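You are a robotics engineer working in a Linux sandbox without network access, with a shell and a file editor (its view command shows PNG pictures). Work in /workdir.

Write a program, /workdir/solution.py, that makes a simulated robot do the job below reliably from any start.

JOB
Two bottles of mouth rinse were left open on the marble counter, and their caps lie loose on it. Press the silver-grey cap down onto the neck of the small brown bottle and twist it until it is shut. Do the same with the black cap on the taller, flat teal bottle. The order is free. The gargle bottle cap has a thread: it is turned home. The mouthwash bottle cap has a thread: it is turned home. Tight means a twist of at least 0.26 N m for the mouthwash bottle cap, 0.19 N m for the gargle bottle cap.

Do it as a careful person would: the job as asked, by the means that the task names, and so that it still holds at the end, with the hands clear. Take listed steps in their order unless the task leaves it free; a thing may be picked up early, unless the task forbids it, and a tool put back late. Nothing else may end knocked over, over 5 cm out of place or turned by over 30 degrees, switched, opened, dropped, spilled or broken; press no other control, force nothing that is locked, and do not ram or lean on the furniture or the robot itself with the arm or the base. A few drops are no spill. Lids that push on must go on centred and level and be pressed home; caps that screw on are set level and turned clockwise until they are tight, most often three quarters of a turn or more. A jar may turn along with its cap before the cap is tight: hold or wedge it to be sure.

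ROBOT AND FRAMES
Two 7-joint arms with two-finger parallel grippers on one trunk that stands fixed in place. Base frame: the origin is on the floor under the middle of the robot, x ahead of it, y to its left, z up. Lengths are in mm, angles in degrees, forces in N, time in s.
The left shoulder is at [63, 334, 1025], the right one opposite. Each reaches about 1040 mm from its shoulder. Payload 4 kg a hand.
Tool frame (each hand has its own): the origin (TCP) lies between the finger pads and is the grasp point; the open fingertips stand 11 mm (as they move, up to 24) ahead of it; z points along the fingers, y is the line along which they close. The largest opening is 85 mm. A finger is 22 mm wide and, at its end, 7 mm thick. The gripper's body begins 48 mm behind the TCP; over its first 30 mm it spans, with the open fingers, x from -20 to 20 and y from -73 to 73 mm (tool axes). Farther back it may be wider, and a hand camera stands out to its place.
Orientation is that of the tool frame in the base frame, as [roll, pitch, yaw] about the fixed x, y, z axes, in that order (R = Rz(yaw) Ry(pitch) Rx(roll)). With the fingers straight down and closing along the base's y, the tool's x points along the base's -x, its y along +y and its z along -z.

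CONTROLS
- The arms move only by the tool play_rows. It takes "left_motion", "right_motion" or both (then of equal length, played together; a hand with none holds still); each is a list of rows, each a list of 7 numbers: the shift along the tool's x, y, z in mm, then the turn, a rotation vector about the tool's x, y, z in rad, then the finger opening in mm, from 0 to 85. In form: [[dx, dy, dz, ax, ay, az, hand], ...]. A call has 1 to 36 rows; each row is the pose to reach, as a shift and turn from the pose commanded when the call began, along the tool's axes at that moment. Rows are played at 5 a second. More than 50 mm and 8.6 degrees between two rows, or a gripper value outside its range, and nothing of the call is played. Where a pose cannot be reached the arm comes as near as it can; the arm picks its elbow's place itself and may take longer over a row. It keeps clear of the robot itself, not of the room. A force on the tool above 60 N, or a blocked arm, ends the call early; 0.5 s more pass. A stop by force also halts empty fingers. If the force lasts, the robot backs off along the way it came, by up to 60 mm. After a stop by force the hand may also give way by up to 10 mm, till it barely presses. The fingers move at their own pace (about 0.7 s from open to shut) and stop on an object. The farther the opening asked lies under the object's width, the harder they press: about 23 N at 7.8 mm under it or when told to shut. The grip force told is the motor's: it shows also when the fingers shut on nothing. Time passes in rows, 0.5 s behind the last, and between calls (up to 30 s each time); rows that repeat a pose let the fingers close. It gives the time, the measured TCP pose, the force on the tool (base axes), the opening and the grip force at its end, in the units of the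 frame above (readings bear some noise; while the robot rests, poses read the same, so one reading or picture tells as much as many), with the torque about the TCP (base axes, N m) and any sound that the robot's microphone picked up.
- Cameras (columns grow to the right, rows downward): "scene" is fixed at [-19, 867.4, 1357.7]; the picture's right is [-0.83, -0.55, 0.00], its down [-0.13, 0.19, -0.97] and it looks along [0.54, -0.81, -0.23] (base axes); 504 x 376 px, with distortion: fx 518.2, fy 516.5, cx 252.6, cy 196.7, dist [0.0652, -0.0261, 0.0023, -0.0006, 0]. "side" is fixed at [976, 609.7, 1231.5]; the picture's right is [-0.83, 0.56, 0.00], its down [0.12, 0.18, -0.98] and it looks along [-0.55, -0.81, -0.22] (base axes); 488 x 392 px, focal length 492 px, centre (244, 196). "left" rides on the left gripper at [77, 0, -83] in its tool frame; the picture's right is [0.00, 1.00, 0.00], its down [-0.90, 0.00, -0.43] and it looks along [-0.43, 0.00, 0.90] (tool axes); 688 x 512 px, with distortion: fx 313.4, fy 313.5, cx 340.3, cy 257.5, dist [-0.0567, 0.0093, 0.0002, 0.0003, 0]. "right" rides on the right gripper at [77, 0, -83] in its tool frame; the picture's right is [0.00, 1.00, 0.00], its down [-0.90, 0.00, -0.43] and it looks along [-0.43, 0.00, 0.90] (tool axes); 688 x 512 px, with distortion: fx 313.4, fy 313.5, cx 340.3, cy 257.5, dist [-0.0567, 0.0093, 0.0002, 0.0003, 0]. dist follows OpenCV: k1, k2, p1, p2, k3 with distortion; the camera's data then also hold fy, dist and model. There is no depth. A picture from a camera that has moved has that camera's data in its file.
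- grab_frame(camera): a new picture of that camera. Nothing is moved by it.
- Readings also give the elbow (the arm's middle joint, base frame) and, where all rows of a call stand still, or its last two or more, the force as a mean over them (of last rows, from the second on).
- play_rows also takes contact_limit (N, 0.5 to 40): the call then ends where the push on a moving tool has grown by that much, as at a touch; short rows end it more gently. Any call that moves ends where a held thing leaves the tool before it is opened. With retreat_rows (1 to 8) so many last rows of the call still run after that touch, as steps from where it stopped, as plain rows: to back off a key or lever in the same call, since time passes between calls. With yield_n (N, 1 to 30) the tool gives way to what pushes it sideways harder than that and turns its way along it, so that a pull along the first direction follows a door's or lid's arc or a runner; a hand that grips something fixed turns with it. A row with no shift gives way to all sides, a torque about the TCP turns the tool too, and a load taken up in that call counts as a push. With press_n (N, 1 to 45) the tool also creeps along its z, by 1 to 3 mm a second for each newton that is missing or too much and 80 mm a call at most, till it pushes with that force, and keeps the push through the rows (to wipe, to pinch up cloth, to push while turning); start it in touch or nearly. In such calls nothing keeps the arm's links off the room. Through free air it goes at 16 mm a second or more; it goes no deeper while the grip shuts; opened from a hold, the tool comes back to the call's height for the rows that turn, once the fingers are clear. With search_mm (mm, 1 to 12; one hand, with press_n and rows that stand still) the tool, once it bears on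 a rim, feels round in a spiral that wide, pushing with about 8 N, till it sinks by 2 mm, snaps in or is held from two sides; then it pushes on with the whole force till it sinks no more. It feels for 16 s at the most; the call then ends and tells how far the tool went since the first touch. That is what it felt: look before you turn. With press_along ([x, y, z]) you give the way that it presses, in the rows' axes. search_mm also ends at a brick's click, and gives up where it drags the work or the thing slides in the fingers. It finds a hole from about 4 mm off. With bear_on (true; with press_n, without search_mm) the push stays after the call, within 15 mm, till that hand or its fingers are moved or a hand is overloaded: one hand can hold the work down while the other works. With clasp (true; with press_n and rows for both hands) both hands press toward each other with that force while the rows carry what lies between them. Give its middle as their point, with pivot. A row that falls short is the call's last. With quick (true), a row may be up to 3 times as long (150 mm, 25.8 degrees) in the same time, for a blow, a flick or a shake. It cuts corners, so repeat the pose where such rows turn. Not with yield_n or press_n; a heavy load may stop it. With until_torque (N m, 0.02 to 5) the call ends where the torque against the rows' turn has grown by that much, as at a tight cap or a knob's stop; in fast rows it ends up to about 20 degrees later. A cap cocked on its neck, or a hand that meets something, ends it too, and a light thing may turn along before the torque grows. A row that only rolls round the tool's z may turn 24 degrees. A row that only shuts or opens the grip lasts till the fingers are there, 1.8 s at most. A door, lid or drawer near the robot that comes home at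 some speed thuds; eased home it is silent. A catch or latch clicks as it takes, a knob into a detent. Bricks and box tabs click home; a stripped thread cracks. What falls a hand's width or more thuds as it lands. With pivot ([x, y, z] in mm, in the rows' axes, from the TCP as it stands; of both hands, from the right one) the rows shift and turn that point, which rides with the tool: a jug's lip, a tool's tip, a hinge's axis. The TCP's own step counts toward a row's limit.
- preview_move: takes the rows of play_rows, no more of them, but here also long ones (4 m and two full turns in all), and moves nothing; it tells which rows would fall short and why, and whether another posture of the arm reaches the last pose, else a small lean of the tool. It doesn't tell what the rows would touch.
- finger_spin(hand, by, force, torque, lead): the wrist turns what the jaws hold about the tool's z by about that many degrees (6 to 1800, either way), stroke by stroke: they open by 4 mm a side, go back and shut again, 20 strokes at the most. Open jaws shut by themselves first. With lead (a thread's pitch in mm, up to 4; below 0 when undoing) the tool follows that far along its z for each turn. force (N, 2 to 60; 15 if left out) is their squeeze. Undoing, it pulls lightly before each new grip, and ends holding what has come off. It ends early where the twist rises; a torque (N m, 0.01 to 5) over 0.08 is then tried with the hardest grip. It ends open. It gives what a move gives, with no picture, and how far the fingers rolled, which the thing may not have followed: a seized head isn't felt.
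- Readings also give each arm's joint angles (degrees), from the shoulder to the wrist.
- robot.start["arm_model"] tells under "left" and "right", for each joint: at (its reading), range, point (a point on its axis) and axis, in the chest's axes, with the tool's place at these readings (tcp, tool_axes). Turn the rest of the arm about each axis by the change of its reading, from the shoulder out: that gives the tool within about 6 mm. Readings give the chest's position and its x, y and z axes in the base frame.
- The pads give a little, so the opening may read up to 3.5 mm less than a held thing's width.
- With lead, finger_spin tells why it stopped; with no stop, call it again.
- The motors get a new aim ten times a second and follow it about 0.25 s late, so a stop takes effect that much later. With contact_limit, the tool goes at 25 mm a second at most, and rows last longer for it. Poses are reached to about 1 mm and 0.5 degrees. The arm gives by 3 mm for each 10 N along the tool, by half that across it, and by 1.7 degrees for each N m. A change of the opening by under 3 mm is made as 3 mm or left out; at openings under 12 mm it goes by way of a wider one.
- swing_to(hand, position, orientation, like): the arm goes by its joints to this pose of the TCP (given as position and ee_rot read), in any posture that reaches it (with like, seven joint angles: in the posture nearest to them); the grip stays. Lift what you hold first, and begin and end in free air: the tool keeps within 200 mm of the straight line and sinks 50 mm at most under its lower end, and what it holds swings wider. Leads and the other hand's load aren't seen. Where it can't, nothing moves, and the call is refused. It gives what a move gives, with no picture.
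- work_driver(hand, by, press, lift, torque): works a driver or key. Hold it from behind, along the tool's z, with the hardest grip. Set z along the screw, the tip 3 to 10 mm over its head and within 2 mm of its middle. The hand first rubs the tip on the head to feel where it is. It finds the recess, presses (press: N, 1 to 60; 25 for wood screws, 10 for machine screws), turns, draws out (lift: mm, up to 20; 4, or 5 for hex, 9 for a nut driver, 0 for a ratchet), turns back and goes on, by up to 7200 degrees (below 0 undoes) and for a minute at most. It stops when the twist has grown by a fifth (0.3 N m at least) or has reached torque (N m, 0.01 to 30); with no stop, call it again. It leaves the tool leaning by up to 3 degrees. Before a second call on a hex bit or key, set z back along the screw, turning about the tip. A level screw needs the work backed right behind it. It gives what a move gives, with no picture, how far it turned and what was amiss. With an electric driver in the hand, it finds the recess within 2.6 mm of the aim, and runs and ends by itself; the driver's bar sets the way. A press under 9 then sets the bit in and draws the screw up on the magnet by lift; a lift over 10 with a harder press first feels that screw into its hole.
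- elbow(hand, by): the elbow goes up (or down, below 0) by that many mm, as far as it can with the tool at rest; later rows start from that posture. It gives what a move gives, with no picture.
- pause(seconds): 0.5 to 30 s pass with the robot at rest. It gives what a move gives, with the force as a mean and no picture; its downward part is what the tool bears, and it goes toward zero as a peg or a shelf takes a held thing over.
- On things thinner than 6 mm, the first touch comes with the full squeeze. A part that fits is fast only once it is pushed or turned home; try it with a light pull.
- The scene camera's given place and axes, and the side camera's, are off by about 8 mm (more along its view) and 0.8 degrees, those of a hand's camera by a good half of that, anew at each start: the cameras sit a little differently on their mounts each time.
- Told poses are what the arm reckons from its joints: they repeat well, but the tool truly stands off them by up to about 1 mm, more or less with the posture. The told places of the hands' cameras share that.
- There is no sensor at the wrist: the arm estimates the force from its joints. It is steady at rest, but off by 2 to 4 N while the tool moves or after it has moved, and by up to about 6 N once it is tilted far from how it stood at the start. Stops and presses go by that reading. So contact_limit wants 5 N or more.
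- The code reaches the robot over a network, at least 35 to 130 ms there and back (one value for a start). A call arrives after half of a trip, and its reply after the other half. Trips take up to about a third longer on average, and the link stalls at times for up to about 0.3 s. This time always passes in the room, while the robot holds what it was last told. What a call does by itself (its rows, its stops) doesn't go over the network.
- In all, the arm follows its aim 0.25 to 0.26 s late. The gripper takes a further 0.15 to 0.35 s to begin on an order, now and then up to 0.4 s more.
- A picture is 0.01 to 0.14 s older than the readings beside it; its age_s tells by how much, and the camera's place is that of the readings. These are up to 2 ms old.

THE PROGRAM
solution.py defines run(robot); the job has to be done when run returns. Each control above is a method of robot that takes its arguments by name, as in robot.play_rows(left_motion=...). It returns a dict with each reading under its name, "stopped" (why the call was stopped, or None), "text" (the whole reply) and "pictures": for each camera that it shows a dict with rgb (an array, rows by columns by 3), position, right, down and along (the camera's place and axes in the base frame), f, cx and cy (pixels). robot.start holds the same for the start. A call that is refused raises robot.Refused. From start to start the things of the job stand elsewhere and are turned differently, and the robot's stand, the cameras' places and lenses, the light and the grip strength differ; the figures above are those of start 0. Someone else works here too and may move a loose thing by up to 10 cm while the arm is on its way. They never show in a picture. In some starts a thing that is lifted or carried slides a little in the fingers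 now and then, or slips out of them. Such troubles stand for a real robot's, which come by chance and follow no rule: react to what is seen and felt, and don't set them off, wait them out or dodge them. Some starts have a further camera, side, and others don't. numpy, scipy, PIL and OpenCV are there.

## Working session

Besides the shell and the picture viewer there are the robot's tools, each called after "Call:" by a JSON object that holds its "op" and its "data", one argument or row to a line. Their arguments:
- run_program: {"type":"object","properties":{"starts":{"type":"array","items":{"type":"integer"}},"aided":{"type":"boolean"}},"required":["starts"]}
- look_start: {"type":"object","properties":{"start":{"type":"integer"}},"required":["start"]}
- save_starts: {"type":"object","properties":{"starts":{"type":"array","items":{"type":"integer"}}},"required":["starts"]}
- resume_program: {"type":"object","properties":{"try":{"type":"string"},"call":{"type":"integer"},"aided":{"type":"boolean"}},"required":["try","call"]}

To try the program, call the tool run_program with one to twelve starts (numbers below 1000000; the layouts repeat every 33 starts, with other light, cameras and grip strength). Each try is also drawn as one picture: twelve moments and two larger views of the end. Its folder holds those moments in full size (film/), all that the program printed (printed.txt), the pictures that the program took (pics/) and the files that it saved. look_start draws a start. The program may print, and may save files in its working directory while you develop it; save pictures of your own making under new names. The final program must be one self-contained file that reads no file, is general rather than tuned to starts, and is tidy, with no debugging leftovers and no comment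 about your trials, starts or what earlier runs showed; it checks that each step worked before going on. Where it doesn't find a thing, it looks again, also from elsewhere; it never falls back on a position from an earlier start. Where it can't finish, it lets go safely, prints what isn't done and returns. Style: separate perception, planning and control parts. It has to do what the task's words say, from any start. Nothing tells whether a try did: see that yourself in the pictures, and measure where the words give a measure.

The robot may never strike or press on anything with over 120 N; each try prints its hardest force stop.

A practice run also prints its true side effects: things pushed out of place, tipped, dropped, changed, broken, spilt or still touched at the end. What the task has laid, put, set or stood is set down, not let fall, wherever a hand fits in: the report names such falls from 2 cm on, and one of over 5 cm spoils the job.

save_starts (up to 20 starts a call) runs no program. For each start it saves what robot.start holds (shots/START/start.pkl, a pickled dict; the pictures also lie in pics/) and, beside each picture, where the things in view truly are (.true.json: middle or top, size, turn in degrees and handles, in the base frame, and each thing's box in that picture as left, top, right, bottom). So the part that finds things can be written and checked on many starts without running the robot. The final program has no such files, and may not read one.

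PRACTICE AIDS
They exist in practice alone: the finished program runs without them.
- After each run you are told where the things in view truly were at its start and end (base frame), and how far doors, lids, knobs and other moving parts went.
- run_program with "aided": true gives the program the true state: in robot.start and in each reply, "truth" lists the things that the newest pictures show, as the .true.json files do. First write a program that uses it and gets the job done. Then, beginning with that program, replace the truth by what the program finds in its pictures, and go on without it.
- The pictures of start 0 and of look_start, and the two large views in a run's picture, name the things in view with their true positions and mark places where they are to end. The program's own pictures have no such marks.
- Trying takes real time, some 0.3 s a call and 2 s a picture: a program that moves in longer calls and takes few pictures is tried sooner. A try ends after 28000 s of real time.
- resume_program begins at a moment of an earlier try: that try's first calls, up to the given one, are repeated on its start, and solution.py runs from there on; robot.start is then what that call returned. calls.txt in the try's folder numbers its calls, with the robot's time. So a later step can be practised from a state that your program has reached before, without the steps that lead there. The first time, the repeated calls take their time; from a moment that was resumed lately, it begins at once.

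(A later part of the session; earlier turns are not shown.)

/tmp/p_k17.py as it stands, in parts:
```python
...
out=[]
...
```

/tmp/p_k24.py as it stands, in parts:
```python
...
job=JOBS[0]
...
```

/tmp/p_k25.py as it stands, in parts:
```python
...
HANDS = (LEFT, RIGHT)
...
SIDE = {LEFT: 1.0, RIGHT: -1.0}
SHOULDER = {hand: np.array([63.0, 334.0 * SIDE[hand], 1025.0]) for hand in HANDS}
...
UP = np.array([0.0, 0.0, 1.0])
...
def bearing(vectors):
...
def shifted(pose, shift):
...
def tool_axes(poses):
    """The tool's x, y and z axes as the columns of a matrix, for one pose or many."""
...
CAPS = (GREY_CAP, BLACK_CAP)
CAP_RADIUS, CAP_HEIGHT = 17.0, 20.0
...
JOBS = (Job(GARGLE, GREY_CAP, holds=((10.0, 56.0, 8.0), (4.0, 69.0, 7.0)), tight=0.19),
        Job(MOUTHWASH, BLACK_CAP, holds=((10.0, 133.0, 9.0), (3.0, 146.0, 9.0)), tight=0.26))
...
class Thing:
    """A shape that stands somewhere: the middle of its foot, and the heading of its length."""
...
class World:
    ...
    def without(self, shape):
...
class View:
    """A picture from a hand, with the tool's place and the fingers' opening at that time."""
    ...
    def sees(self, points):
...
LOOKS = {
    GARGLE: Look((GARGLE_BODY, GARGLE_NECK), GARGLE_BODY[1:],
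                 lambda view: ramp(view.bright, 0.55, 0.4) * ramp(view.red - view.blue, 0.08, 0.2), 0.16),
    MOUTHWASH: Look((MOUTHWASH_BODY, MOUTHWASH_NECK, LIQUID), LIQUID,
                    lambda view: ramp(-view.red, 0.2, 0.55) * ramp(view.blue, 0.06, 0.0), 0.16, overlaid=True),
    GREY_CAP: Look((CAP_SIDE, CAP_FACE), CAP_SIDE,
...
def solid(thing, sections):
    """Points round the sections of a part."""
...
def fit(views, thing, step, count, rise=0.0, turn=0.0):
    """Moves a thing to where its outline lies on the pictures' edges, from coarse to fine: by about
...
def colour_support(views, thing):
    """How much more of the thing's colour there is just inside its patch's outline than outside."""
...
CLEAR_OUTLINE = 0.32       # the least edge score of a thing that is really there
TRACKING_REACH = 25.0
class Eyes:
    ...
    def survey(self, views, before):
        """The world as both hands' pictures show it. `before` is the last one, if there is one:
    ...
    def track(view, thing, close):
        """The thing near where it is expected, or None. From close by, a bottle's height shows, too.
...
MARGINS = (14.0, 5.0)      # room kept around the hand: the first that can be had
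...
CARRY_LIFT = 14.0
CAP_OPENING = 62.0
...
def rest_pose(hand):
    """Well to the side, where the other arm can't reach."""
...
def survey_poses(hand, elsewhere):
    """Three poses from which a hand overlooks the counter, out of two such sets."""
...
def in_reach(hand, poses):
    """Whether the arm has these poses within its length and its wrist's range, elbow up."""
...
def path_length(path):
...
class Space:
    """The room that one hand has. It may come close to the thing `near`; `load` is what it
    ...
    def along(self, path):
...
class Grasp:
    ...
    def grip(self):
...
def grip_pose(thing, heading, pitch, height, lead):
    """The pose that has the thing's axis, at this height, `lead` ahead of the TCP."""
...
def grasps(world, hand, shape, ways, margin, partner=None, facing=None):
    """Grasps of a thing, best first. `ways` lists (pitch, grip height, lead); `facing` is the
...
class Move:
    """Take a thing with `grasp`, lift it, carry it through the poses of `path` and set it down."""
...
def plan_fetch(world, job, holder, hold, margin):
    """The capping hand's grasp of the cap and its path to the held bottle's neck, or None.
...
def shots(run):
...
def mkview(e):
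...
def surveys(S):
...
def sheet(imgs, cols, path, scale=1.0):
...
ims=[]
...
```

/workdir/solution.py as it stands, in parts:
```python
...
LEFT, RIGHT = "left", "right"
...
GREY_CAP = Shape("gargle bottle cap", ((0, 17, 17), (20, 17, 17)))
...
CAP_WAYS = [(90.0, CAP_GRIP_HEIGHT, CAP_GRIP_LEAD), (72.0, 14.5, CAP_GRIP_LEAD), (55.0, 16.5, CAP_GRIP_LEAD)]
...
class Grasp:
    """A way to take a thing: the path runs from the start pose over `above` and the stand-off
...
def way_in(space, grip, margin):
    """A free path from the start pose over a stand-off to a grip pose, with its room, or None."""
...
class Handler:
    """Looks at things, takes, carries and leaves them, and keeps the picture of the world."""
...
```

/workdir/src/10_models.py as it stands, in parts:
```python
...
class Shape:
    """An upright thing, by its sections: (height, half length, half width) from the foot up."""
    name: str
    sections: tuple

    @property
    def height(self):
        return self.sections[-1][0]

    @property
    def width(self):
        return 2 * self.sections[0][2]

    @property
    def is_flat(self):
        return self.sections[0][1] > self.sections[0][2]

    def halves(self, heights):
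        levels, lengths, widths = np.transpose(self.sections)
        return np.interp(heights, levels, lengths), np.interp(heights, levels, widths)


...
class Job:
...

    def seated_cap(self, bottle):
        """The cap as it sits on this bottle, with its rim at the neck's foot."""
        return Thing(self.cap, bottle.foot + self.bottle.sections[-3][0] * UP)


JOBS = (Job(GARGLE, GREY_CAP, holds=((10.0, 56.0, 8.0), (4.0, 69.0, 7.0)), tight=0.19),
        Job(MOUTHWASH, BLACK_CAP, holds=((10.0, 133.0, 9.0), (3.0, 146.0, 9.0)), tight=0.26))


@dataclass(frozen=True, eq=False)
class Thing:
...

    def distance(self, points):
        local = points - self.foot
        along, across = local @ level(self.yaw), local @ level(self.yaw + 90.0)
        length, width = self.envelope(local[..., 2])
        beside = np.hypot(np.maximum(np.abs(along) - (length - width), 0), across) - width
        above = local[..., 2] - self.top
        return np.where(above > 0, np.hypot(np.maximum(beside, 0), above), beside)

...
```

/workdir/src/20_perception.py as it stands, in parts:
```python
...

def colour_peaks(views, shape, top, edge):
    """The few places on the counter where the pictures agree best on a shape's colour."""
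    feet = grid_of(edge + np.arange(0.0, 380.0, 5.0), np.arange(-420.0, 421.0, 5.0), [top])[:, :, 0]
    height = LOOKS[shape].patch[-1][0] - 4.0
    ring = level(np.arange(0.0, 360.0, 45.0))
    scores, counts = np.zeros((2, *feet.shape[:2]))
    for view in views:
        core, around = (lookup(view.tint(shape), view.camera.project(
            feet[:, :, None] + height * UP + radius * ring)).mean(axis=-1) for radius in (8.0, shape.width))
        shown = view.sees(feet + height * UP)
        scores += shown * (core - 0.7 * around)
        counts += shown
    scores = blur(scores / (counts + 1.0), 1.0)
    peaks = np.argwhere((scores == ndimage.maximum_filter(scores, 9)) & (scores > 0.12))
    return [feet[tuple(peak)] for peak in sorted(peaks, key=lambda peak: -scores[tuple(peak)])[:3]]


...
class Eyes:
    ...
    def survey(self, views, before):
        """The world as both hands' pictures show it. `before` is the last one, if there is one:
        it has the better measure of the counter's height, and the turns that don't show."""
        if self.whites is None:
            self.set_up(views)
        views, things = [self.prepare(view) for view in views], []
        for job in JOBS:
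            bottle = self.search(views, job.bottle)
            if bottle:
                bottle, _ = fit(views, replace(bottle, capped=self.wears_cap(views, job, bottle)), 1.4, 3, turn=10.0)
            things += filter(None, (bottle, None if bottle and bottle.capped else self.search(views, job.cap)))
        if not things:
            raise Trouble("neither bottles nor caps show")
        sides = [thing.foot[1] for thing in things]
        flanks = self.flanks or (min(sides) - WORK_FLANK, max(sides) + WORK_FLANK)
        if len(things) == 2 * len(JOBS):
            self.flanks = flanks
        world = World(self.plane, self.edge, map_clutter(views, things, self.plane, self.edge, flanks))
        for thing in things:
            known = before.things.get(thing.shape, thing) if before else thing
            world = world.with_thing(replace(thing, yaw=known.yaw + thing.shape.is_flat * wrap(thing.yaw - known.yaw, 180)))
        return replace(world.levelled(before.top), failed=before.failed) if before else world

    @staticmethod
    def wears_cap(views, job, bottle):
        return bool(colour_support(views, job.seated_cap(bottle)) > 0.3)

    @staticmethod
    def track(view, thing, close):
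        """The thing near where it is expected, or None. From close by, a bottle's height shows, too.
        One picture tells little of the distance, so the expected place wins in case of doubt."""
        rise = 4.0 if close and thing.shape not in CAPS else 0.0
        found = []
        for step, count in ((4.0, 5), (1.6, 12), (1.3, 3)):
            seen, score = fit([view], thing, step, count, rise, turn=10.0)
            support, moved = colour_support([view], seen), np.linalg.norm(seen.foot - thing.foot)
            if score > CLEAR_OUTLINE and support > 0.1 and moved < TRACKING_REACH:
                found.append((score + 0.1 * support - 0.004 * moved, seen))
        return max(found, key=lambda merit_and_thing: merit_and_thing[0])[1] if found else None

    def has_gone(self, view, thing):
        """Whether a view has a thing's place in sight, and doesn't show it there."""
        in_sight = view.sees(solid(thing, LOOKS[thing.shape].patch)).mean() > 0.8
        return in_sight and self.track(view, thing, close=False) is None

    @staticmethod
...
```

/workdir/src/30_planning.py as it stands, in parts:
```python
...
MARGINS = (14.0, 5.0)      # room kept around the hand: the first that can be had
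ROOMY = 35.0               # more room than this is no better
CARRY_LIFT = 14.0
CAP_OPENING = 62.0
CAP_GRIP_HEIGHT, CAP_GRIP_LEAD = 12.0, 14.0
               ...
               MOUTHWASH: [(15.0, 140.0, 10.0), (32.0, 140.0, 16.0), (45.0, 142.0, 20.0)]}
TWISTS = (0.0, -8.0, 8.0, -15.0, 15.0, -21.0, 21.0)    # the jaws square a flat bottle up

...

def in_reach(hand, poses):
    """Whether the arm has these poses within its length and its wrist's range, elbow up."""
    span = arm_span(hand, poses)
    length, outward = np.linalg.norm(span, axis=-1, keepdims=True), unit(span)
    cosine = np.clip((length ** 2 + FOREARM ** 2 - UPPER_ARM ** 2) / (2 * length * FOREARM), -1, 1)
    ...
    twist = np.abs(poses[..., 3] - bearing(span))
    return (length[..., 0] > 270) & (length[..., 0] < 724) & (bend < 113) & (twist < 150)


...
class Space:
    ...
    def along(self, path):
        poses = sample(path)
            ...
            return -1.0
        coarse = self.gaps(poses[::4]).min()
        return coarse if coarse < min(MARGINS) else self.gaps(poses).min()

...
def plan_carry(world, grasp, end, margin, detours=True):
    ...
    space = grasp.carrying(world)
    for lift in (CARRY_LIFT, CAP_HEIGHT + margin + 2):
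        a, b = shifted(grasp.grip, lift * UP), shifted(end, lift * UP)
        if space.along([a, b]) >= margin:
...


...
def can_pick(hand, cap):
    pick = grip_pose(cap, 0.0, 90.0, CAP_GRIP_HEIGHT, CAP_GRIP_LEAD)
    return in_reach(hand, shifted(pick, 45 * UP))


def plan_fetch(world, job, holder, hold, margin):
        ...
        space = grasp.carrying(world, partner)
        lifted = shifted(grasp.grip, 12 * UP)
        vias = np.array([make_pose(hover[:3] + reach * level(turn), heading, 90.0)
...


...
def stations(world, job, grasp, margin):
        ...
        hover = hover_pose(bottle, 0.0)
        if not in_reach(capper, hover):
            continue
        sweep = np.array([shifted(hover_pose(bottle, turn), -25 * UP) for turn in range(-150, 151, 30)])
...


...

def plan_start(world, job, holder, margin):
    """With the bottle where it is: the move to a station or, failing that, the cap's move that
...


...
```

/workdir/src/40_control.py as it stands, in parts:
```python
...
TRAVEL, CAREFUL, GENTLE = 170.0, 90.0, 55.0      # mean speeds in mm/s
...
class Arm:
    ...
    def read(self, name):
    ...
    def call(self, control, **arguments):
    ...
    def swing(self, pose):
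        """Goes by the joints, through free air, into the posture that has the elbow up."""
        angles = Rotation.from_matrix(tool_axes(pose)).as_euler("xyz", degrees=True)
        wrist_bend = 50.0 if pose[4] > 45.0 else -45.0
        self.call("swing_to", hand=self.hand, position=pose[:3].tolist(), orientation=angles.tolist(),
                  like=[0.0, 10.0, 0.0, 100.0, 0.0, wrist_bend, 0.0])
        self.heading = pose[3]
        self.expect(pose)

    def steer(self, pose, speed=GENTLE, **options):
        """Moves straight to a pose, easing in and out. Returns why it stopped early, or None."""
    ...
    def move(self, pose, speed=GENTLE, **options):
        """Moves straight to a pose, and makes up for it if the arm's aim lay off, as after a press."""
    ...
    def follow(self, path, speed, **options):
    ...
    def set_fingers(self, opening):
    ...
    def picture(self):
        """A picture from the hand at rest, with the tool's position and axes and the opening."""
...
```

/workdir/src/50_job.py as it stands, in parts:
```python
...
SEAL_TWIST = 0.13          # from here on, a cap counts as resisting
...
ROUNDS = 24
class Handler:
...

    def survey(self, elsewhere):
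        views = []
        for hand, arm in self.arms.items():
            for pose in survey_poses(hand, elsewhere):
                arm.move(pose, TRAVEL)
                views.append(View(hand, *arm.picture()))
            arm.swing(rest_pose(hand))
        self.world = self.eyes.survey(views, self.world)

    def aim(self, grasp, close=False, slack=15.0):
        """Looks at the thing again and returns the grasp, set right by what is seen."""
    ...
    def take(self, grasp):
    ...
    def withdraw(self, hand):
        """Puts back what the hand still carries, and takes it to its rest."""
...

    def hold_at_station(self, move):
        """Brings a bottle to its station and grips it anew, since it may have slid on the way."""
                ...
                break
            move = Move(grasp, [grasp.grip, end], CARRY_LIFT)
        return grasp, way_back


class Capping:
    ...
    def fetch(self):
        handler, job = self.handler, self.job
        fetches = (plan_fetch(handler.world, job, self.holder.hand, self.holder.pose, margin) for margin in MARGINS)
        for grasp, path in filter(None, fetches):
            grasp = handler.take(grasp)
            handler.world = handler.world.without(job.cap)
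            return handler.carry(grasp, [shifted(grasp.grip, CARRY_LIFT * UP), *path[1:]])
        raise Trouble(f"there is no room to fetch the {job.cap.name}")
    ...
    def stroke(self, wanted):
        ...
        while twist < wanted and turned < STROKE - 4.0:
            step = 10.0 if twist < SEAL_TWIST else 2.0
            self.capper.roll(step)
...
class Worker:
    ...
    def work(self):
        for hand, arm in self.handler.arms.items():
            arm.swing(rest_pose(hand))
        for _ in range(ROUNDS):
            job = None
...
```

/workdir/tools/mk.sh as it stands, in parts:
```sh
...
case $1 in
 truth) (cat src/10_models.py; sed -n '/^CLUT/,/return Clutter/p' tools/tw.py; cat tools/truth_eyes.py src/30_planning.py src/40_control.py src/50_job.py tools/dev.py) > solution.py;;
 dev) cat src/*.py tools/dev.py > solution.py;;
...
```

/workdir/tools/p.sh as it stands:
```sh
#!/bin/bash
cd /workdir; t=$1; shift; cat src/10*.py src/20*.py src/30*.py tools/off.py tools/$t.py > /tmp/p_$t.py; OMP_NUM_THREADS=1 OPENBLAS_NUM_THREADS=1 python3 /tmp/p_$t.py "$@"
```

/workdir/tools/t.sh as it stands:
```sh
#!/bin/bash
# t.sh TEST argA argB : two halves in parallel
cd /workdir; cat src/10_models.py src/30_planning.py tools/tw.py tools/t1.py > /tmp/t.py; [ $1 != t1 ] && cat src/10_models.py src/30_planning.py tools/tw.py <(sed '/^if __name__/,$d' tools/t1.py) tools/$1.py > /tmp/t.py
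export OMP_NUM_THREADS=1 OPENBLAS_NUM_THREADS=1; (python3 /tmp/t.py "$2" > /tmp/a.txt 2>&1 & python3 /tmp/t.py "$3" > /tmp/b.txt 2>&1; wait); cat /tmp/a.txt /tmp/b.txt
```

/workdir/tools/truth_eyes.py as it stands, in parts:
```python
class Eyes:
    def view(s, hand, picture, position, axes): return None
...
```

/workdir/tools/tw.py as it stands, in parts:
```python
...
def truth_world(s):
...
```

View /workdir/view/a.png

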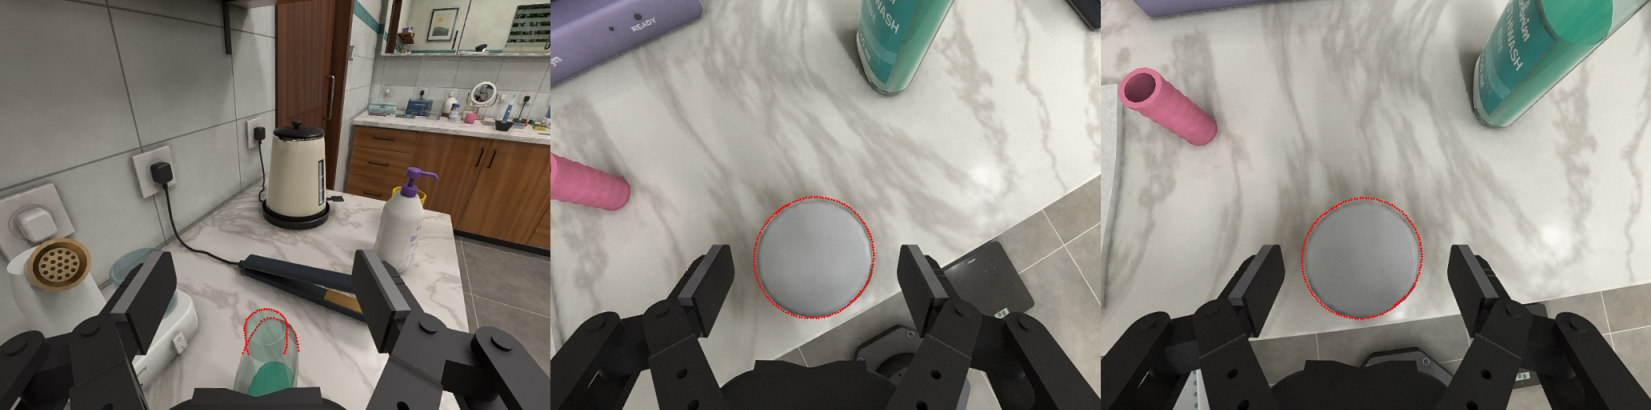

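```bash
cd /workdir; python3 - <<'E'
import re
def sub(path, a, b, n=1):
    s=open(path).read(); assert s.count(a)>=1, (path,a); assert n is None or s.count(a)==n,(path,a,s.count(a)); open(path,'w').write(s.replace(a,b))
M,P,L,C,J=[f'src/{x}.py' for x in ('10_models','20_perception','30_planning','40_control','50_job')]
# lifts
sub(L,"CARRY_LIFT = 14.0\n","CAP_LIFT, BOTTLE_LIFT = 14.0, 25.0      # low, but with room for the load to slide in the fingers\n")
sub(L,"    for lift in (CARRY_LIFT, CAP_HEIGHT + margin + 2):\n","    low = CAP_LIFT if grasp.thing.shape in CAPS else BOTTLE_LIFT\n    for lift in (low, low + CAP_HEIGHT + 2):\n")
sub(L,"lifted = shifted(grasp.grip, 12 * UP)","lifted = shifted(grasp.grip, CAP_LIFT * UP)")
sub(J,"Move(grasp, [grasp.grip, end], CARRY_LIFT)","Move(grasp, [grasp.grip, end], BOTTLE_LIFT)")
sub(J,"shifted(grasp.grip, CARRY_LIFT * UP)","shifted(grasp.grip, CAP_LIFT * UP)")
# reach
sub(L,'''def in_reach(hand, poses):
    """Whether the arm has these poses within its length and its wrist's range, elbow up."""''','''def in_reach(hand, poses, spare=0.0):
    """Whether the arm has these poses within its length and its wrist's range, elbow up."""''')
sub(L,"(length[..., 0] < 724)","(length[..., 0] < 727 - spare)")
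sub(L,"        if not in_reach(capper, hover):\n","        if not in_reach(capper, hover, spare=5.0):\n")
sub(L,"return in_reach(hand, shifted(pick, 45 * UP))","return in_reach(hand, shifted(pick, 45 * UP), spare=3.0)")
sub(L,"return coarse if coarse < min(MARGINS) else","return coarse if coarse < LEAST_MARGIN else")
sub(L,"ROOMY = 35.0 ","LEAST_MARGIN = 2.5         # what is left of it once a plan is under way\nROOMY = 35.0 ")
sub(J,"        fetches = (plan_fetch(handler.world, job, self.holder.hand, self.holder.pose, margin) for margin in MARGINS)\n",
"        fetches = (plan_fetch(handler.world, job, self.holder.hand, self.holder.pose, margin)\n                   for margin in (*MARGINS, LEAST_MARGIN))\n")
# twist step
sub(J,"step = 10.0 if twist < SEAL_TWIST else 2.0","step = 10.0 if twist < SEAL_TWIST else 1.3")
# swing
sub(J,'''    def survey(self, elsewhere):
        views = []
        for hand, arm in self.arms.items():
            for pose in survey_poses(hand, elsewhere):
                arm.move(pose, TRAVEL)
                views.append(View(hand, *arm.picture()))
            arm.swing(rest_pose(hand))
''','''    def survey(self, elsewhere):
        views = []
        for hand, arm in self.arms.items():
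            arm.swing(rest_pose(hand))
        for hand, arm in self.arms.items():
            for pose in survey_poses(hand, elsewhere):
                arm.move(pose, TRAVEL)
                views.append(View(hand, *arm.picture()))
            arm.swing(rest_pose(hand))
''')
sub(J,'''        for hand, arm in self.handler.arms.items():
            arm.swing(rest_pose(hand))
        for _ in range(ROUNDS):''','''        for _ in range(ROUNDS):''')
sub(C,'''        """Goes by the joints, through free air, into the posture that has the elbow up."""
        angles = Rotation.from_matrix(tool_axes(pose)).as_euler("xyz", degrees=True)
        wrist_bend = 50.0 if pose[4] > 45.0 else -45.0
        self.call("swing_to", hand=self.hand, position=pose[:3].tolist(), orientation=angles.tolist(),
                  like=[0.0, 10.0, 0.0, 100.0, 0.0, wrist_bend, 0.0])
''','''        """Goes by the joints, through free air, into the posture that has the elbow up. Where the
        arm finds no way, it tries once more from a little higher."""
        if path_length([self.pose, pose]) < 10.0:
            return
        angles = Rotation.from_matrix(tool_axes(pose)).as_euler("xyz", degrees=True)
        aim = dict(hand=self.hand, position=pose[:3].tolist(), orientation=angles.tolist(),
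                   like=[0.0, 10.0, 0.0, 100.0, 0.0, 50.0 if pose[4] > 45.0 else -45.0, 0.0])
        try:
            self.call("swing_to", **aim)
        except Trouble:
            self.steer(shifted(self.pose, 25.0 * UP))
            self.call("swing_to", **aim)
''')
# track
sub(P,'''def colour_peaks(''','''def share_in_sight(view, thing):
    return view.sees(solid(thing, LOOKS[thing.shape].patch)).mean()


def colour_peaks(''')
sub(P,'''            support, moved = colour_support([view], seen), np.linalg.norm(seen.foot - thing.foot)
            if score > CLEAR_OUTLINE and support > 0.1 and moved < TRACKING_REACH:
''','''            support = max(colour_support([view], part) for part in (seen, seen.seated_cap)[:1 + seen.capped])
            moved = np.linalg.norm(seen.foot - thing.foot)
            if score > CLEAR_OUTLINE and support >= 0.1 * share_in_sight(view, thing) and moved < TRACKING_REACH:
''')
sub(P,'''        in_sight = view.sees(solid(thing, LOOKS[thing.shape].patch)).mean() > 0.8
        return in_sight and self.track(view, thing, close=False) is None
''','''        return share_in_sight(view, thing) > 0.8 and self.track(view, thing, close=False) is None
''')
sub(M,'''
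    def seated_cap(self, bottle):
        """The cap as it sits on this bottle, with its rim at the neck's foot."""
        return Thing(self.cap, bottle.foot + self.bottle.sections[-3][0] * UP)
''','')
sub(M,'''    def distance(self, points):
        local = points - self.foot
''','''    @property
    def seated_cap(self):
        """A bottle's cap as it sits on it, with its rim at the neck's foot."""
        return Thing(CAP_OF[self.shape], self.foot + self.shape.sections[-3][0] * UP)

    def distance(self, points):
        local = points - self.foot
''')
sub(M,'''holds=((10.0, 133.0, 9.0), (3.0, 146.0, 9.0)), tight=0.26))
''','''holds=((10.0, 133.0, 9.0), (3.0, 146.0, 9.0)), tight=0.26))
CAP_OF = {job.bottle: job.cap for job in JOBS}
''')
sub(L,"job.seated_cap(bottle)","bottle.seated_cap",2)
sub(P,'''    @staticmethod
    def wears_cap(views, job, bottle):
        return bool(colour_support(views, job.seated_cap(bottle)) > 0.3)

''','')
sub(P,'''                bottle, _ = fit(views, replace(bottle, capped=self.wears_cap(views, job, bottle)), 1.4, 3, turn=10.0)
''','''                capped = bool(colour_support(views, bottle.seated_cap) > 0.3)
                bottle, _ = fit(views, replace(bottle, capped=capped), 1.4, 3, turn=10.0)
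''')
E
grep -n 'CARRY_LIFT\|seated_cap' src/*.py; time tools/t.sh t1 'range(0,20,2)' 'range(1,20,2)' | cut -c1-150
```

```text
src/10_models.py:167:    def seated_cap(self):
src/20_perception.py:534:                capped = bool(colour_support(views, bottle.seated_cap) > 0.3)
src/20_perception.py:557:            support = max(colour_support([view], part) for part in (seen, seen.seated_cap)[:1 + seen.capped])
src/30_planning.py:308:    grip = grip_pose(bottle.seated_cap, hold[3], *CAP_WAYS[0])
src/30_planning.py:312:            return Grasp(OTHER[holder], bottle.seated_cap, CAP_OPENING, [*path, grip])
0 620 1s garg r h=-1 p=10 tw=0 c=-25 ->[38. 81.],-10 n=2 up=25
0 620 14s mout r h=62 p=32 tw=-21 c=0 ->[148. -67.],30 n=2 up=25 | moutC r h=14 p=72 tw=0 c=-35 ->[ 38. -61.],14 n=3 up=14 | mout l h=30 p=10 tw=0 c=-
2 520.0 1s garg r h=15 p=10 tw=0 c=-25 ->[67. 79.],10 n=2 up=25
2 520.0 1s mout l h=-47 p=10 tw=0 c=-33 ->[ 69. -53.],-50 n=2 up=25
4 570.0 1s garg r h=-10 p=10 tw=0 c=-25 ->[67. 79.],10 n=2 up=25
4 570.0 2s mout l h=-56 p=32 tw=0 c=-30 ->[147. -58.],-10 n=2 up=25 | mout l h=-10 p=10 tw=0 c=-32 ->[ 38. -57.],-20 n=2 up=25 | RET mout l h=-10 p=32
6 570.0 1s garg r h=-14 p=10 tw=0 c=-18 ->[50. 39.],10 n=2 up=25
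6 570.0 2s mout l h=-70 p=15 tw=21 c=1 ->[ 150. -118.],-10 n=2 up=25 | mout l h=-10 p=10 tw=0 c=-31 ->[  49. -118.],-10 n=2 up=25 | RET mout l h=-10 p
8 570.0 1s garg r h=30 p=10 tw=0 c=-35 ->[68. 76.],30 n=2 up=25
8 570.0 3s mout l h=-91 p=32 tw=15 c=-17 ->[147. -88.],-10 n=2 up=25 | mout l h=-10 p=10 tw=0 c=-32 ->[ 37. -60.],0 n=2 up=25 | RET mout l h=-10 p=15 
10 570.0 1s garg r h=2 p=10 tw=0 c=-16 ->[67. 80.],0 n=2 up=25
10 570.0 1s mout l h=-47 p=10 tw=15 c=-23 ->[ 42. -52.],-60 n=2 up=25
12 570.0 1s garg r h=30 p=10 tw=0 c=-35 ->[68. 76.],30 n=2 up=25
12 570.0 1s mout l h=-4 p=10 tw=0 c=-31 ->[ 37. -58.],-10 n=2 up=25
14 620 1s garg r h=28 p=10 tw=0 c=-35 ->[40. 75.],40 n=2 up=25
14 620 8s mout r h=67 p=45 tw=0 c=-27 ->[146. -88.],-10 n=2 up=25 | moutC r h=4 p=72 tw=0 c=-31 ->[38. -0.],4 n=3 up=14 | mout l h=-10 p=10 tw=0 c=-32
16 570.0 1s garg r h=27 p=10 tw=0 c=-35 ->[51. 36.],30 n=2 up=25
16 570.0 2s mout l h=-86 p=32 tw=0 c=-21 ->[ 147. -148.],-10 n=2 up=25 | mout l h=-10 p=10 tw=0 c=-31 ->[  49. -118.],-10 n=2 up=25 | RET mout l h=-10
18 570.0 1s garg r h=-10 p=10 tw=0 c=-11 ->[67. 79.],10 n=2 up=25
18 570.0 2s mout l h=-60 p=32 tw=0 c=-24 ->[147. -58.],-10 n=2 up=25 | mout l h=-10 p=10 tw=0 c=-32 ->[ 38. -57.],-20 n=2 up=25 | RET mout l h=-10 p=3
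1 570.0 1s garg r h=-9 p=10 tw=0 c=-23 ->[67. 79.],10 n=2 up=25
1 570.0 1s mout l h=-2 p=10 tw=0 c=-31 ->[ 37. -58.],-10 n=2 up=25
3 570.0 1s garg r h=11 p=10 tw=0 c=-30 ->[67. 79.],10 n=2 up=25
3 570.0 1s mout l h=-67 p=10 tw=8 c=-8 ->[ 42. -52.],-60 n=2 up=25
5 620 1s garg r h=42 p=10 tw=0 c=-30 ->[41. 74.],50 n=2 up=25
5 620 8s moutC r h=-6 p=90 tw=0 c=-32 ->[ 42. -60.],-6 n=3 up=14 | mout l h=-29 p=10 tw=0 c=-35 ->[  37. -220.],0 n=2 up=25
7 570.0 1s garg r h=19 p=10 tw=0 c=-27 ->[51. 37.],20 n=2 up=25
7 570.0 0s mout l h=-13 p=10 tw=0 c=-32 ->[  50. -117.],-20 n=2 up=25
9 570.0 1s garg r h=19 p=10 tw=0 c=-34 ->[68. 77.],20 n=2 up=25
9 570.0 0s mout l h=-49 p=10 tw=0 c=-33 ->[ 42. -52.],-60 n=2 up=25
11 520.0 1s garg r h=14 p=10 tw=0 c=-24 ->[92. 79.],10 n=2 up=25
11 520.0 1s mout l h=-16 p=10 tw=8 c=-27 ->[ 66. -58.],-10 n=2 up=25
13 620 1s garg r h=41 p=10 tw=0 c=-30 ->[41. 74.],50 n=2 up=25
13 620 6s moutC r h=14 p=72 tw=0 c=-35 ->[ 38. -61.],14 n=2 up=14 | mout l h=26 p=10 tw=-21 c=-14 ->[  37. -222.],10 n=2 up=25
15 570.0 1s garg r h=41 p=10 tw=0 c=-30 ->[52. 35.],40 n=2 up=25
15 570.0 1s mout l h=-44 p=10 tw=21 c=-4 ->[  50. -116.],-30 n=2 up=25
17 620.0 8s garg r h=28 p=20 tw=0 c=-35 ->[154.  29.],10 n=2 up=25 | gargC l h=-18 p=72 tw=0 c=-35 ->[58. 61.],-18 n=2 up=14 | garg r h=27 p=4 tw=0 c=
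17 620.0 8s moutC r h=0 p=72 tw=0 c=-26 ->[38. -0.],0 n=3 up=36 | mout l h=-38 p=10 tw=0 c=-34 ->[  38. -237.],-20 n=2 up=25
19 620 1s garg r h=32 p=4 tw=0 c=-26 ->[41. 76.],40 n=2 up=25
19 620 2s moutC r h=14 p=90 tw=0 c=-35 ->[ 42. -30.],30 n=3 up=14 | mout l h=6 p=10 tw=0 c=-30 ->[  37. -220.],0 n=2 up=25
real	0m45.215s
user	1m27.056s
sys	0m1.094s
```

```bash
cd /workdir; cat > tools/ed.py <<'E'
def sub(path, a, b, n=1):
    s=open(path).read(); assert s.count(a)>=1, (path,a); assert n is None or s.count(a)==n,(path,a,s.count(a)); open(path,'w').write(s.replace(a,b))
M,P,L,C,J=[f'/workdir/src/{x}.py' for x in ('10_models','20_perception','30_planning','40_control','50_job')]
E
cat > /tmp/e.py <<'E'
exec(open('/workdir/tools/ed.py').read())
sub(P,"for part in (seen, seen.seated_cap)[:1 + seen.capped])","for part in ([seen, seen.seated_cap] if seen.capped else [seen]))")
sub(L,'''def plan_start(world, job, holder, margin):''','''def tipping_pose(cap, heading, pitch, height):
    """A pose that has the middle of the cap between the fingertips, at this height."""
    return grip_pose(cap, heading, pitch, height, TIPPING_LEAD)


def plan_tipping(world, shape, margin):
    """A grasp from which the hand can tip a cap over on the spot, or None. The hand points across
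    the arm, so that the wrist doesn't come to lie straight on the way."""
    cap, way = world.things[shape], (STEEP, CAP_HEIGHT / 2 + 1.0, TIPPING_LEAD)
    for hand, side in itertools.product(HANDS, (1.0, -1.0)):
        outward = bearing(cap.foot - SHOULDER[hand])
        space = Space(world.without(shape), hand, CAP_OPENING)
        for grasp in grasps(world, hand, shape, [way], margin, facing=outward - 70.0 * side * SIDE[hand]):
            sweep = [tipping_pose(cap, grasp.grip[3], pitch, CAP_RADIUS) for pitch in (STEEP, SHALLOW)]
            if abs(grasp.grip[3] - outward) > 35.0 and space.along(sweep) >= margin:
                return grasp
    return None


def plan_start(world, job, holder, margin):''')
sub(L,"TWISTS = (","STEEP, SHALLOW, TIPPING_LEAD = 106.0, 28.0, 18.0      # the pitches between which a cap is tipped over\nTWISTS = (")
sub(J,'''    def hold_at_station(self, move):''','''    def turn_over(self, grasp):
        """Turns a cap over on the spot. The hand tips it onto its side, turns back round it with the
        fingers eased, so that it can't roll away, and tips it once more."""
        grasp = self.take(grasp)
        arm, cap, heading = self.arms[grasp.hand], grasp.thing, grasp.grip[3]
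        del self.trails[grasp.hand]
        for height in (CAP_RADIUS + 3.0, CAP_HEIGHT / 2 + 5.5):
            arm.grip(cap.shape)
            arm.follow([tipping_pose(cap, heading, pitch, 27.0) for pitch in (STEEP, SHALLOW)], GENTLE)
            arm.move(tipping_pose(cap, heading, SHALLOW, height))
            arm.set_fingers(cap.shape.width + 9.0)
            arm.move(tipping_pose(cap, heading, STEEP, CAP_RADIUS))
        self.withdraw(grasp.hand)

    def hold_at_station(self, move):''')
E
python3 /tmp/e.py; cat > tools/k26.py <<'E'
exec(open('/workdir/tools/tw.py').read()); exec(open('/workdir/tools/t1.py').read().split("if __name__")[0])
for s in range(20):
    w=truth_world(s); out=[]
    for c in CAPS:
        t=time.time(); g=plan_tipping(w,c,14) or plan_tipping(w,c,5)
        out.append(f"{g.hand if g else None} {g.grip[3] if g else 0:.0f} {time.time()-t:.1f}s")
    print(s,w.edge,*out,sep=' | ')
E
tools/p.sh k26
```

```text
0 | 620 | left 66 0.9s | right -66 0.2s
1 | 570.0 | left 65 0.9s | right -24 0.2s
2 | 520.0 | left 63 0.4s | right -23 0.2s
3 | 570.0 | left 65 0.3s | right -24 0.2s
4 | 570.0 | left 65 0.3s | right -24 0.2s
5 | 620 | None 0 0.3s | right -56 0.1s
6 | 570.0 | left 70 0.4s | right -59 0.2s
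7 | 570.0 | left 70 0.5s | right -59 0.1s
8 | 570.0 | left 65 0.3s | None 0 0.4s
9 | 570.0 | left 65 0.3s | right -54 0.2s
10 | 570.0 | left 65 0.5s | right -24 0.2s
11 | 520.0 | left 63 0.5s | right -23 0.3s
12 | 570.0 | left 65 0.5s | None 0 0.6s
13 | 620 | None 0 0.4s | right -56 0.2s
14 | 620 | left 66 0.5s | None 0 0.3s
15 | 570.0 | None 0 0.4s | right -59 0.3s
16 | 570.0 | left 70 0.6s | right -89 0.2s
17 | 620.0 | None 0 1.0s | None 0 0.8s
18 | 570.0 | left 65 0.5s | right -24 0.3s
19 | 620 | None 0 0.5s | right -56 0.2s
```

```bash
cd /workdir; cat > /tmp/e.py <<'E'
exec(open('/workdir/tools/ed.py').read())
s=open(L).read(); a=s.index("    cap, way = world.things[shape], (STEEP"); b=s.index("def plan_start(")
s=s[:a]+'''    cap = world.things[shape]
    for turn, hand in itertools.product((-70, 70, -55, 55, -85, 85, -40, 40, -100, 100, -115, 115), HANDS):
        heading = bearing(cap.foot - SHOULDER[hand]) + turn * SIDE[hand]
        space = Space(world.without(shape), hand, CAP_OPENING)
        if space.along([tipping_pose(cap, heading, pitch, CAP_RADIUS) for pitch in (STEEP, SHALLOW)]) >= margin:
            found = way_in(Space(world, hand, CAP_OPENING, shape), tipping_pose(cap, heading, STEEP, 11.0), margin)
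            if found:
                return Grasp(hand, cap, CAP_OPENING, found[0])
    return None


'''+s[b:]
open(L,'w').write(s)
E
python3 /tmp/e.py; tools/p.sh k26 | tr '\n' ';'
cat > tools/x4.py <<'E'

def run(robot):
    h = Handler(robot)
    h.survey(False)
    for cap in CAPS:
        g = plan_tipping(h.world, cap, 14.0) or plan_tipping(h.world, cap, 5.0)
        print(g.hand, g.grip)
        h.turn_over(g)
    h.survey(False)
    for cap in CAPS:
        try:
            g = next(grasps(h.world, LEFT if cap is GREY_CAP else RIGHT, cap, CAP_WAYS[:1], 5.0))
            g = h.take(g); h.withdraw(g.hand)
        except Exception as e:
            print('EXC', repr(e)); h.withdraw(LEFT); h.withdraw(RIGHT)
E
cat > tools/xd.sh <<'E'
#!/bin/bash
cd /workdir; cat src/*.py tools/$1.py tools/dev.py > solution.py
E
chmod +x tools/xd.sh; tools/xd.sh x4
```

```text
0 | 620 | None 0 0.5s | right -56 0.0s;1 | 570.0 | left 55 0.4s | right -54 0.0s;2 | 520.0 | left 68 0.3s | right -53 0.0s;3 | 570.0 | left 70 0.3s | right -54 0.0s;4 | 570.0 | left 70 0.3s | right -54 0.0s;5 | 620 | None 0 0.3s | right -56 0.0s;6 | 570.0 | left 65 0.3s | right -59 0.0s;7 | 570.0 | left 65 0.4s | right -59 0.0s;8 | 570.0 | left 70 0.3s | None 0 0.1s;9 | 570.0 | left 70 0.3s | right -54 0.0s;10 | 570.0 | left 70 0.3s | right -54 0.0s;11 | 520.0 | left 53 0.3s | right -53 0.0s;12 | 570.0 | left 70 0.3s | None 0 0.1s;13 | 620 | None 0 0.3s | right -56 0.0s;14 | 620 | left 71 0.3s | None 0 0.0s;15 | 570.0 | None 0 0.3s | right -59 0.0s;16 | 570.0 | left 65 0.3s | right -59 0.0s;17 | 620.0 | left 67 0.3s | None 0 0.1s;18 | 570.0 | left 70 0.3s | right -54 0.0s;19 | 620 | None 0 0.4s | right -56 0.0s;
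```

Call:
{"op": "run_program", "data": {
  "starts": [34],
  "aided": true
}}

```text
start 34: the program ran to its end; ended at 306 s after 150 calls; force stops 0; side effects: mouthwash/cap tipped; gargle/cap tipped; picture: runs/027_start34/film.png
truly, at the start (base frame, mm): gargle bottle middle [741.0, 80.0, 904.0], turned 149.0 degrees; mouthwash bottle middle [729.0, -41.0, 945.0], turned -2.0 degrees; gargle bottle cap middle [660.0, 170.0, 860.0], turned 180.0 degrees
truly, at the end (base frame, mm): gargle bottle middle [741.0, 80.0, 904.0], turned 149.0 degrees; mouthwash bottle middle [729.0, -41.0, 945.0], turned -2.0 degrees; developer bottle pump middle [695.0, -415.0, 1044.0], slid to -0.0 (shut 0.0, open 12.0); developer bottle middle [700.0, -415.0, 934.0], turned -90.0 degrees; gargling cup middle [690.0, -575.0, 895.0], turned 180.0 degrees; face towel middle [712.0, 403.0, 853.0], its own corners [[613.0, 506.0, 853.0], [607.0, 309.0, 853.0], [806.0, 302.0, 853.0], [812.0, 500.0, 853.0]], 100% lying open
truly, parts that move: developer bottle pump slides from 0 (shut) to 12 (open) mm: -0 at the start, -0 to -0 on the way, -0 at the end; roller case button slides from 0 (shut) to 2 (open) mm: -0 at the start, -0 to -0 on the way, -0 at the end; roller case lid turns from 0 (shut) to 100 (open) degrees: -0 at the start, -0 to -0 on the way, -0 at the end; facial steamer switch turns from -7 (shut) to 7 (open) degrees: -7 at the start, -7 to -7 on the way, -7 at the end; wax warmer dial turns from 0 (shut) to 180 (open) degrees: 0 at the start, 0 to 0 on the way, 0 at the end; towel warmer button slides from 0 (shut) to 2 (open) mm: -0 at the start, -0 to -0 on the way, -0 at the end; straightener arm turns from 0 (shut) to 9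 (open) degrees: 9 at the start, 9 to 9 on the way, 9 at the end; kettle switch turns from 0 (shut) to 14 (open) degrees: 0 at the start, 0 to 0 on the way, 0 at the end
left [662.6 173.  878.5  54.5 106. ]
right [ 653.1 -174.3  878.5  -54.4  106. ]
```

```bash
cd /workdir; grep -E 'turn_over|track|world|>>>' runs/027_start34/log.txt | sed -E 's/Mz.* w / w /' | cut -c1-190 | sed -n '1,45p'; grep -E 'world|track|>>>' runs/027_start34/log.txt | tail -9; cat > tools/k27.py <<'E'
S=shots(sys.argv[1]); ims=[]
for e in S[-6:]:
    ims.append(mkview(e).rgb[130:430,190:490]); print(e['n'],e['tag'],[(t['name'],t['centre'],t.get('tilt')) for t in e['truth'] if 'cap' in t['name']])
sv=surveys(S)[-1]
sheet(ims,6,'/workdir/view/a.png',0.9)
sheet([mkview(sv[i]).rgb for i in (1,4)],2,'/workdir/view/b.png',1)
E
tools/p.sh k27 027_start34
```

```text
    world 850.2 570.0 g[740.7  79.5]0 gC[659.8 169. ]0 m[729.  -41.1]-1 mC[ 650.2 -170.2]0
>>> left [662.6 173.  878.5  54.5 106. ]
23 63s turn_over/take/approach/swing l  p [ 500.3  321.2 1179.9] F [ 2.3  2.9 -0.8]  w 85.3 j [-10 -10 -10 104  -3  46   2] 
24 65s turn_over/take/approach/set_fingers l  p [ 500.4  320.2 1179.9] F [ 1.8  3.5 -1.1]  w 62.3 j [-10 -10 -10 104  -3  46   2] 
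25 69s turn_over/take/approach l  p [669.4 183.5 999.7] F [-0.4 -2.5 -1.1]  w 62.3 j [  3  58 -17  26   0 104 -68] 
26 73s turn_over/take/approach l {'contact_limit': 14.0} p [669.1 183.1 921.3] F [-0.9 -3.2 -1.1]  w 62.3 j [  2  58 -17  40   0  90 -66] 
28 turn_over/take/aim PIC left g[741,80,904]y149t0 m[729,-41,945]y-2t0 gC[660,170,860]y180t0 mC[650,-170,860]y180t0
    track gargle bottle cap moved [0.4 0.6 0. ] 0.0 err [ 0.1 -0.4  0.2] e 0.47 c 0.50
29 76s turn_over/take l {'contact_limit': 14.0} p [666.5 177.7 900. ] F [-0.3 -2.4 -2.3]  w 62.3 j [  2  58 -17  42   0  87 -66] 
31 turn_over/take/aim PIC left g[741,80,904]y149t0 m[729,-41,945]y-2t0 gC[660,170,860]y180t0 mC[650,-170,860]y180t0
    track gargle bottle cap moved [ 0.  -0.2  0. ] 0.0 err [ 0.1 -0.6  0.2] e 0.48 c 0.49
32 79s turn_over/take l {'contact_limit': 14.0} p [663.4 173.8 878.3] F [ 0.6 -2.4 -1.3]  w 62.3 j [  2  58 -17  47   0  82 -66] 
34 turn_over/take/aim PIC left g[741,80,904]y149t0 m[729,-41,945]y-2t0 gC[660,170,860]y180t0 mC[650,-170,860]y180t0
    track gargle bottle cap moved [0.3 0.7 0. ] 0.0 err [0.5 0.  0.2] e 0.51 c 0.43
35 82s turn_over/take/close_on/grip/set_fingers l  p [663.4 173.9 878.3] F [ 0.6 -2.4 -1.3]  w 33.6 j [  2  58 -17  47   0  82 -66] 
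36 83s turn_over/grip/set_fingers l  p [663.4 173.9 878.3] F [ 0.6 -2.4 -1.3]  w 33.6 j [  2  58 -17  47   0  82 -66] 
37 84s turn_over l  p [662.9 173.8 894.9] F [ 0.1 -2.9 -2.7]  w 33.6 j [  2  58 -17  45  -1  85 -66] 
38 90s turn_over l  p [652.1 157.  885. ] F [0.2 1.7 5.2]  w 33.6 j [  54   60   22   75   48   65 -124] 
39 91s turn_over l  p [651.2 156.9 878.8] F [-0.5  2.5  5.6]  w 33.6 j [  54   60   22   76   48   65 -124] 
40 92s turn_over/set_fingers l  p [651.2 157.1 878.8] F [-0.7  1.9  5.2]  w 43.2 j [  54   60   22   76   48   64 -125] 
41 98s turn_over l  p [662.9 174.6 885. ] F [-0.3 -3.2 -2.4]  w 43.2 j [  2  58 -16  46   0  84 -66] 
42 99s turn_over/grip/set_fingers l  p [662.8 174.5 884.9] F [-0.3 -3.2 -2.3]  w 33.1 j [  2  58 -16  46   0  84 -66] 
43 100s turn_over l  p [663.4 173.4 894.3] F [ 0.2 -1.4 -1.2]  w 33.1 j [  2  58 -16  45  -1  85 -66] 
44 106s turn_over l  p [651.9 157.5 885.2] F [1.  2.9 5. ]  w 33.1 j [  54   59   22   76   48   65 -124] 
45 107s turn_over l  p [651.2 156.4 875.6] F [0.7 3.  6.2]  w 33.1 j [  54   60   22   76   48   64 -125] 
46 108s turn_over/set_fingers l  p [651.  156.6 874.3] F [0.8 3.1 4.9]  w 43.2 j [  54   60   22   76   48   64 -125] 
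47 114s turn_over l  p [663.2 174.3 884.9] F [-0.9 -2.  -0.9]  w 43.2 j [  2  58 -16  46  -1  84 -66] 
48 115s turn_over/withdraw/set_fingers l  p [663.3 174.6 885. ] F [-0.8 -1.8 -0.9]  w 62.3 j [  2  58 -16  46  -1  84 -66] 
49 117s turn_over/withdraw l  p [670.2 184.5 927.7] F [-0.9 -1.9 -1.8]  w 62.3 j [  2  57 -16  39  -1  91 -66] 
50 118s turn_over/withdraw l  p [670.  184.5 999.9] F [ 0.4 -2.9 -2.3]  w 62.3 j [  3  57 -16  26  -2 104 -68] 
51 122s turn_over/withdraw l  p [ 499.7  319.4 1181.5] F [1.8 0.3 0.4]  w 62.3 j [-11 -10 -11 103  -1  47   0] 
52 124s turn_over/withdraw/swing l  p [ 439.9  470.3 1200.2] F [1.1 1.  1.6]  w 62.3 j [-19 -15   1 104   0  51   0] 
53 125s turn_over/withdraw/set_fingers l  p [ 440.   470.1 1200.1] F [1.  1.2 1.6]  w 85.3 j [-19 -15   1 104   0  51   0] 
>>> right [ 653.1 -174.3  878.5  -54.4  106. ]
54 126s turn_over/take/approach/swing r  p [ 500.3 -319.8 1180.2] F [-0.4  0.3  0.5]  w 85.3 j [-10 -10 -10 103  -2  46   1] 
55 128s turn_over/take/approach/set_fingers r  p [ 500.3 -320.  1180. ] F [-0.3  0.4  0.6]  w 62.1 j [-10 -10 -10 104  -2  46   1] 
56 132s turn_over/take/approach r  p [ 660.7 -184.1 1001.2] F [ 0.8  0.6 -0.4]  w 62.3 j [  2  55 -17  31  -1 101 -68] 
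57 136s turn_over/take/approach r {'contact_limit': 14.0} p [ 660.4 -184.9  920.9] F [1.1 0.3 1.8]  w 62.1 j [  1  56 -16  43  -1  89 -66] 
59 turn_over/take/aim PIC right g[741,80,904]y149t0 m[729,-41,945]y-2t0 mC[650,-170,860]y180t0 gC[661,169,860]y109t180
    track mouthwash bottle cap moved [-0.8 -0.2  0. ] 0.0 err [-0.5 -0.5  0.2] e 0.61 c 0.88
60 139s turn_over/take r {'contact_limit': 14.0} p [ 656.7 -179.5  899.9] F [ 0.  -1.1 -0.7]  w 62.1 j [  1  56 -16  47  -1  85 -66] 
62 turn_over/take/aim PIC right g[741,80,904]y149t0 m[729,-41,945]y-2t0 mC[650,-170,860]y180t0 gC[661,169,860]y109t180
    track mouthwash bottle cap moved [0. 0. 0.] 0.0 err [-0.5 -0.5  0.2] e 0.63 c 0.89
63 142s turn_over/take r {'contact_limit': 14.0} p [ 651.8 -174.8  878.4] F [ 0.3 -0.5 -0.1]  w 62.3 j [  2  56 -16  51  -1  80 -66] 
65 turn_over/take/aim PIC right g[741,80,904]y149t0 m[729,-41,945]y-2t0 mC[650,-170,860]y180t0 gC[661,169,860]y109t180
    track mouthwash bottle cap moved [0. 0. 0.] 0.0 err [-0.5 -0.5  0.2] e 0.63 c 0.89
    track mouthwash bottle cap moved [ 0.5 -0.2  0. ] 0.0 err [-0.  -0.7  0.2] e 0.63 c 0.89
    world 850.2 570.0 g[741.2  80. ]0 gC[661.5 168.2]0 m[729.  -40.9]-1 mC[ 649.  -168.2]0
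    track gargle bottle cap moved [0.  0.2 0. ] 0.0 err [ 0.5 -0.5  0.2] e 0.43 c 0.57
    track gargle bottle cap moved [-0.2 -0.2  0. ] 0.0 err [ 0.3 -0.7  0.2] e 0.49 c 0.56
    track gargle bottle cap moved [0.2 0.2 0. ] 0.0 err [ 0.5 -0.5  0.2] e 0.48 c 0.55
    track mouthwash bottle cap moved [-0.8  0.   0. ] 0.0 err [ 0.2 -0.2  0.2] e 0.58 c 0.61
    track mouthwash bottle cap moved [-0.2 -0.2  0. ] 0.0 err [ 0.1 -0.4  0.2] e 0.56 c 0.60
    track mouthwash bottle cap moved [ 0.  -0.5  0. ] 0.0 err [ 0.1 -0.9  0.2] e 0.56 c 0.60
110 take/aim [('gargle bottle cap', [661.0, 169.0, 860.0], 180), ('mouthwash bottle cap', [648.0, -168.0, 860.0], 180)]
113 take/aim [('gargle bottle cap', [661.0, 169.0, 860.0], 180), ('mouthwash bottle cap', [648.0, -168.0, 860.0], 180)]
116 take/aim [('gargle bottle cap', [661.0, 169.0, 860.0], 180), ('mouthwash bottle cap', [648.0, -168.0, 860.0], 180)]
133 take/aim [('mouthwash bottle cap', [648.0, -168.0, 860.0], 180), ('gargle bottle cap', [662.0, 169.0, 860.0], 180)]
136 take/aim [('mouthwash bottle cap', [648.0, -168.0, 860.0], 180), ('gargle bottle cap', [662.0, 169.0, 860.0], 180)]
139 take/aim [('mouthwash bottle cap', [648.0, -168.0, 860.0], 180), ('gargle bottle cap', [662.0, 169.0, 860.0], 180)]
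```

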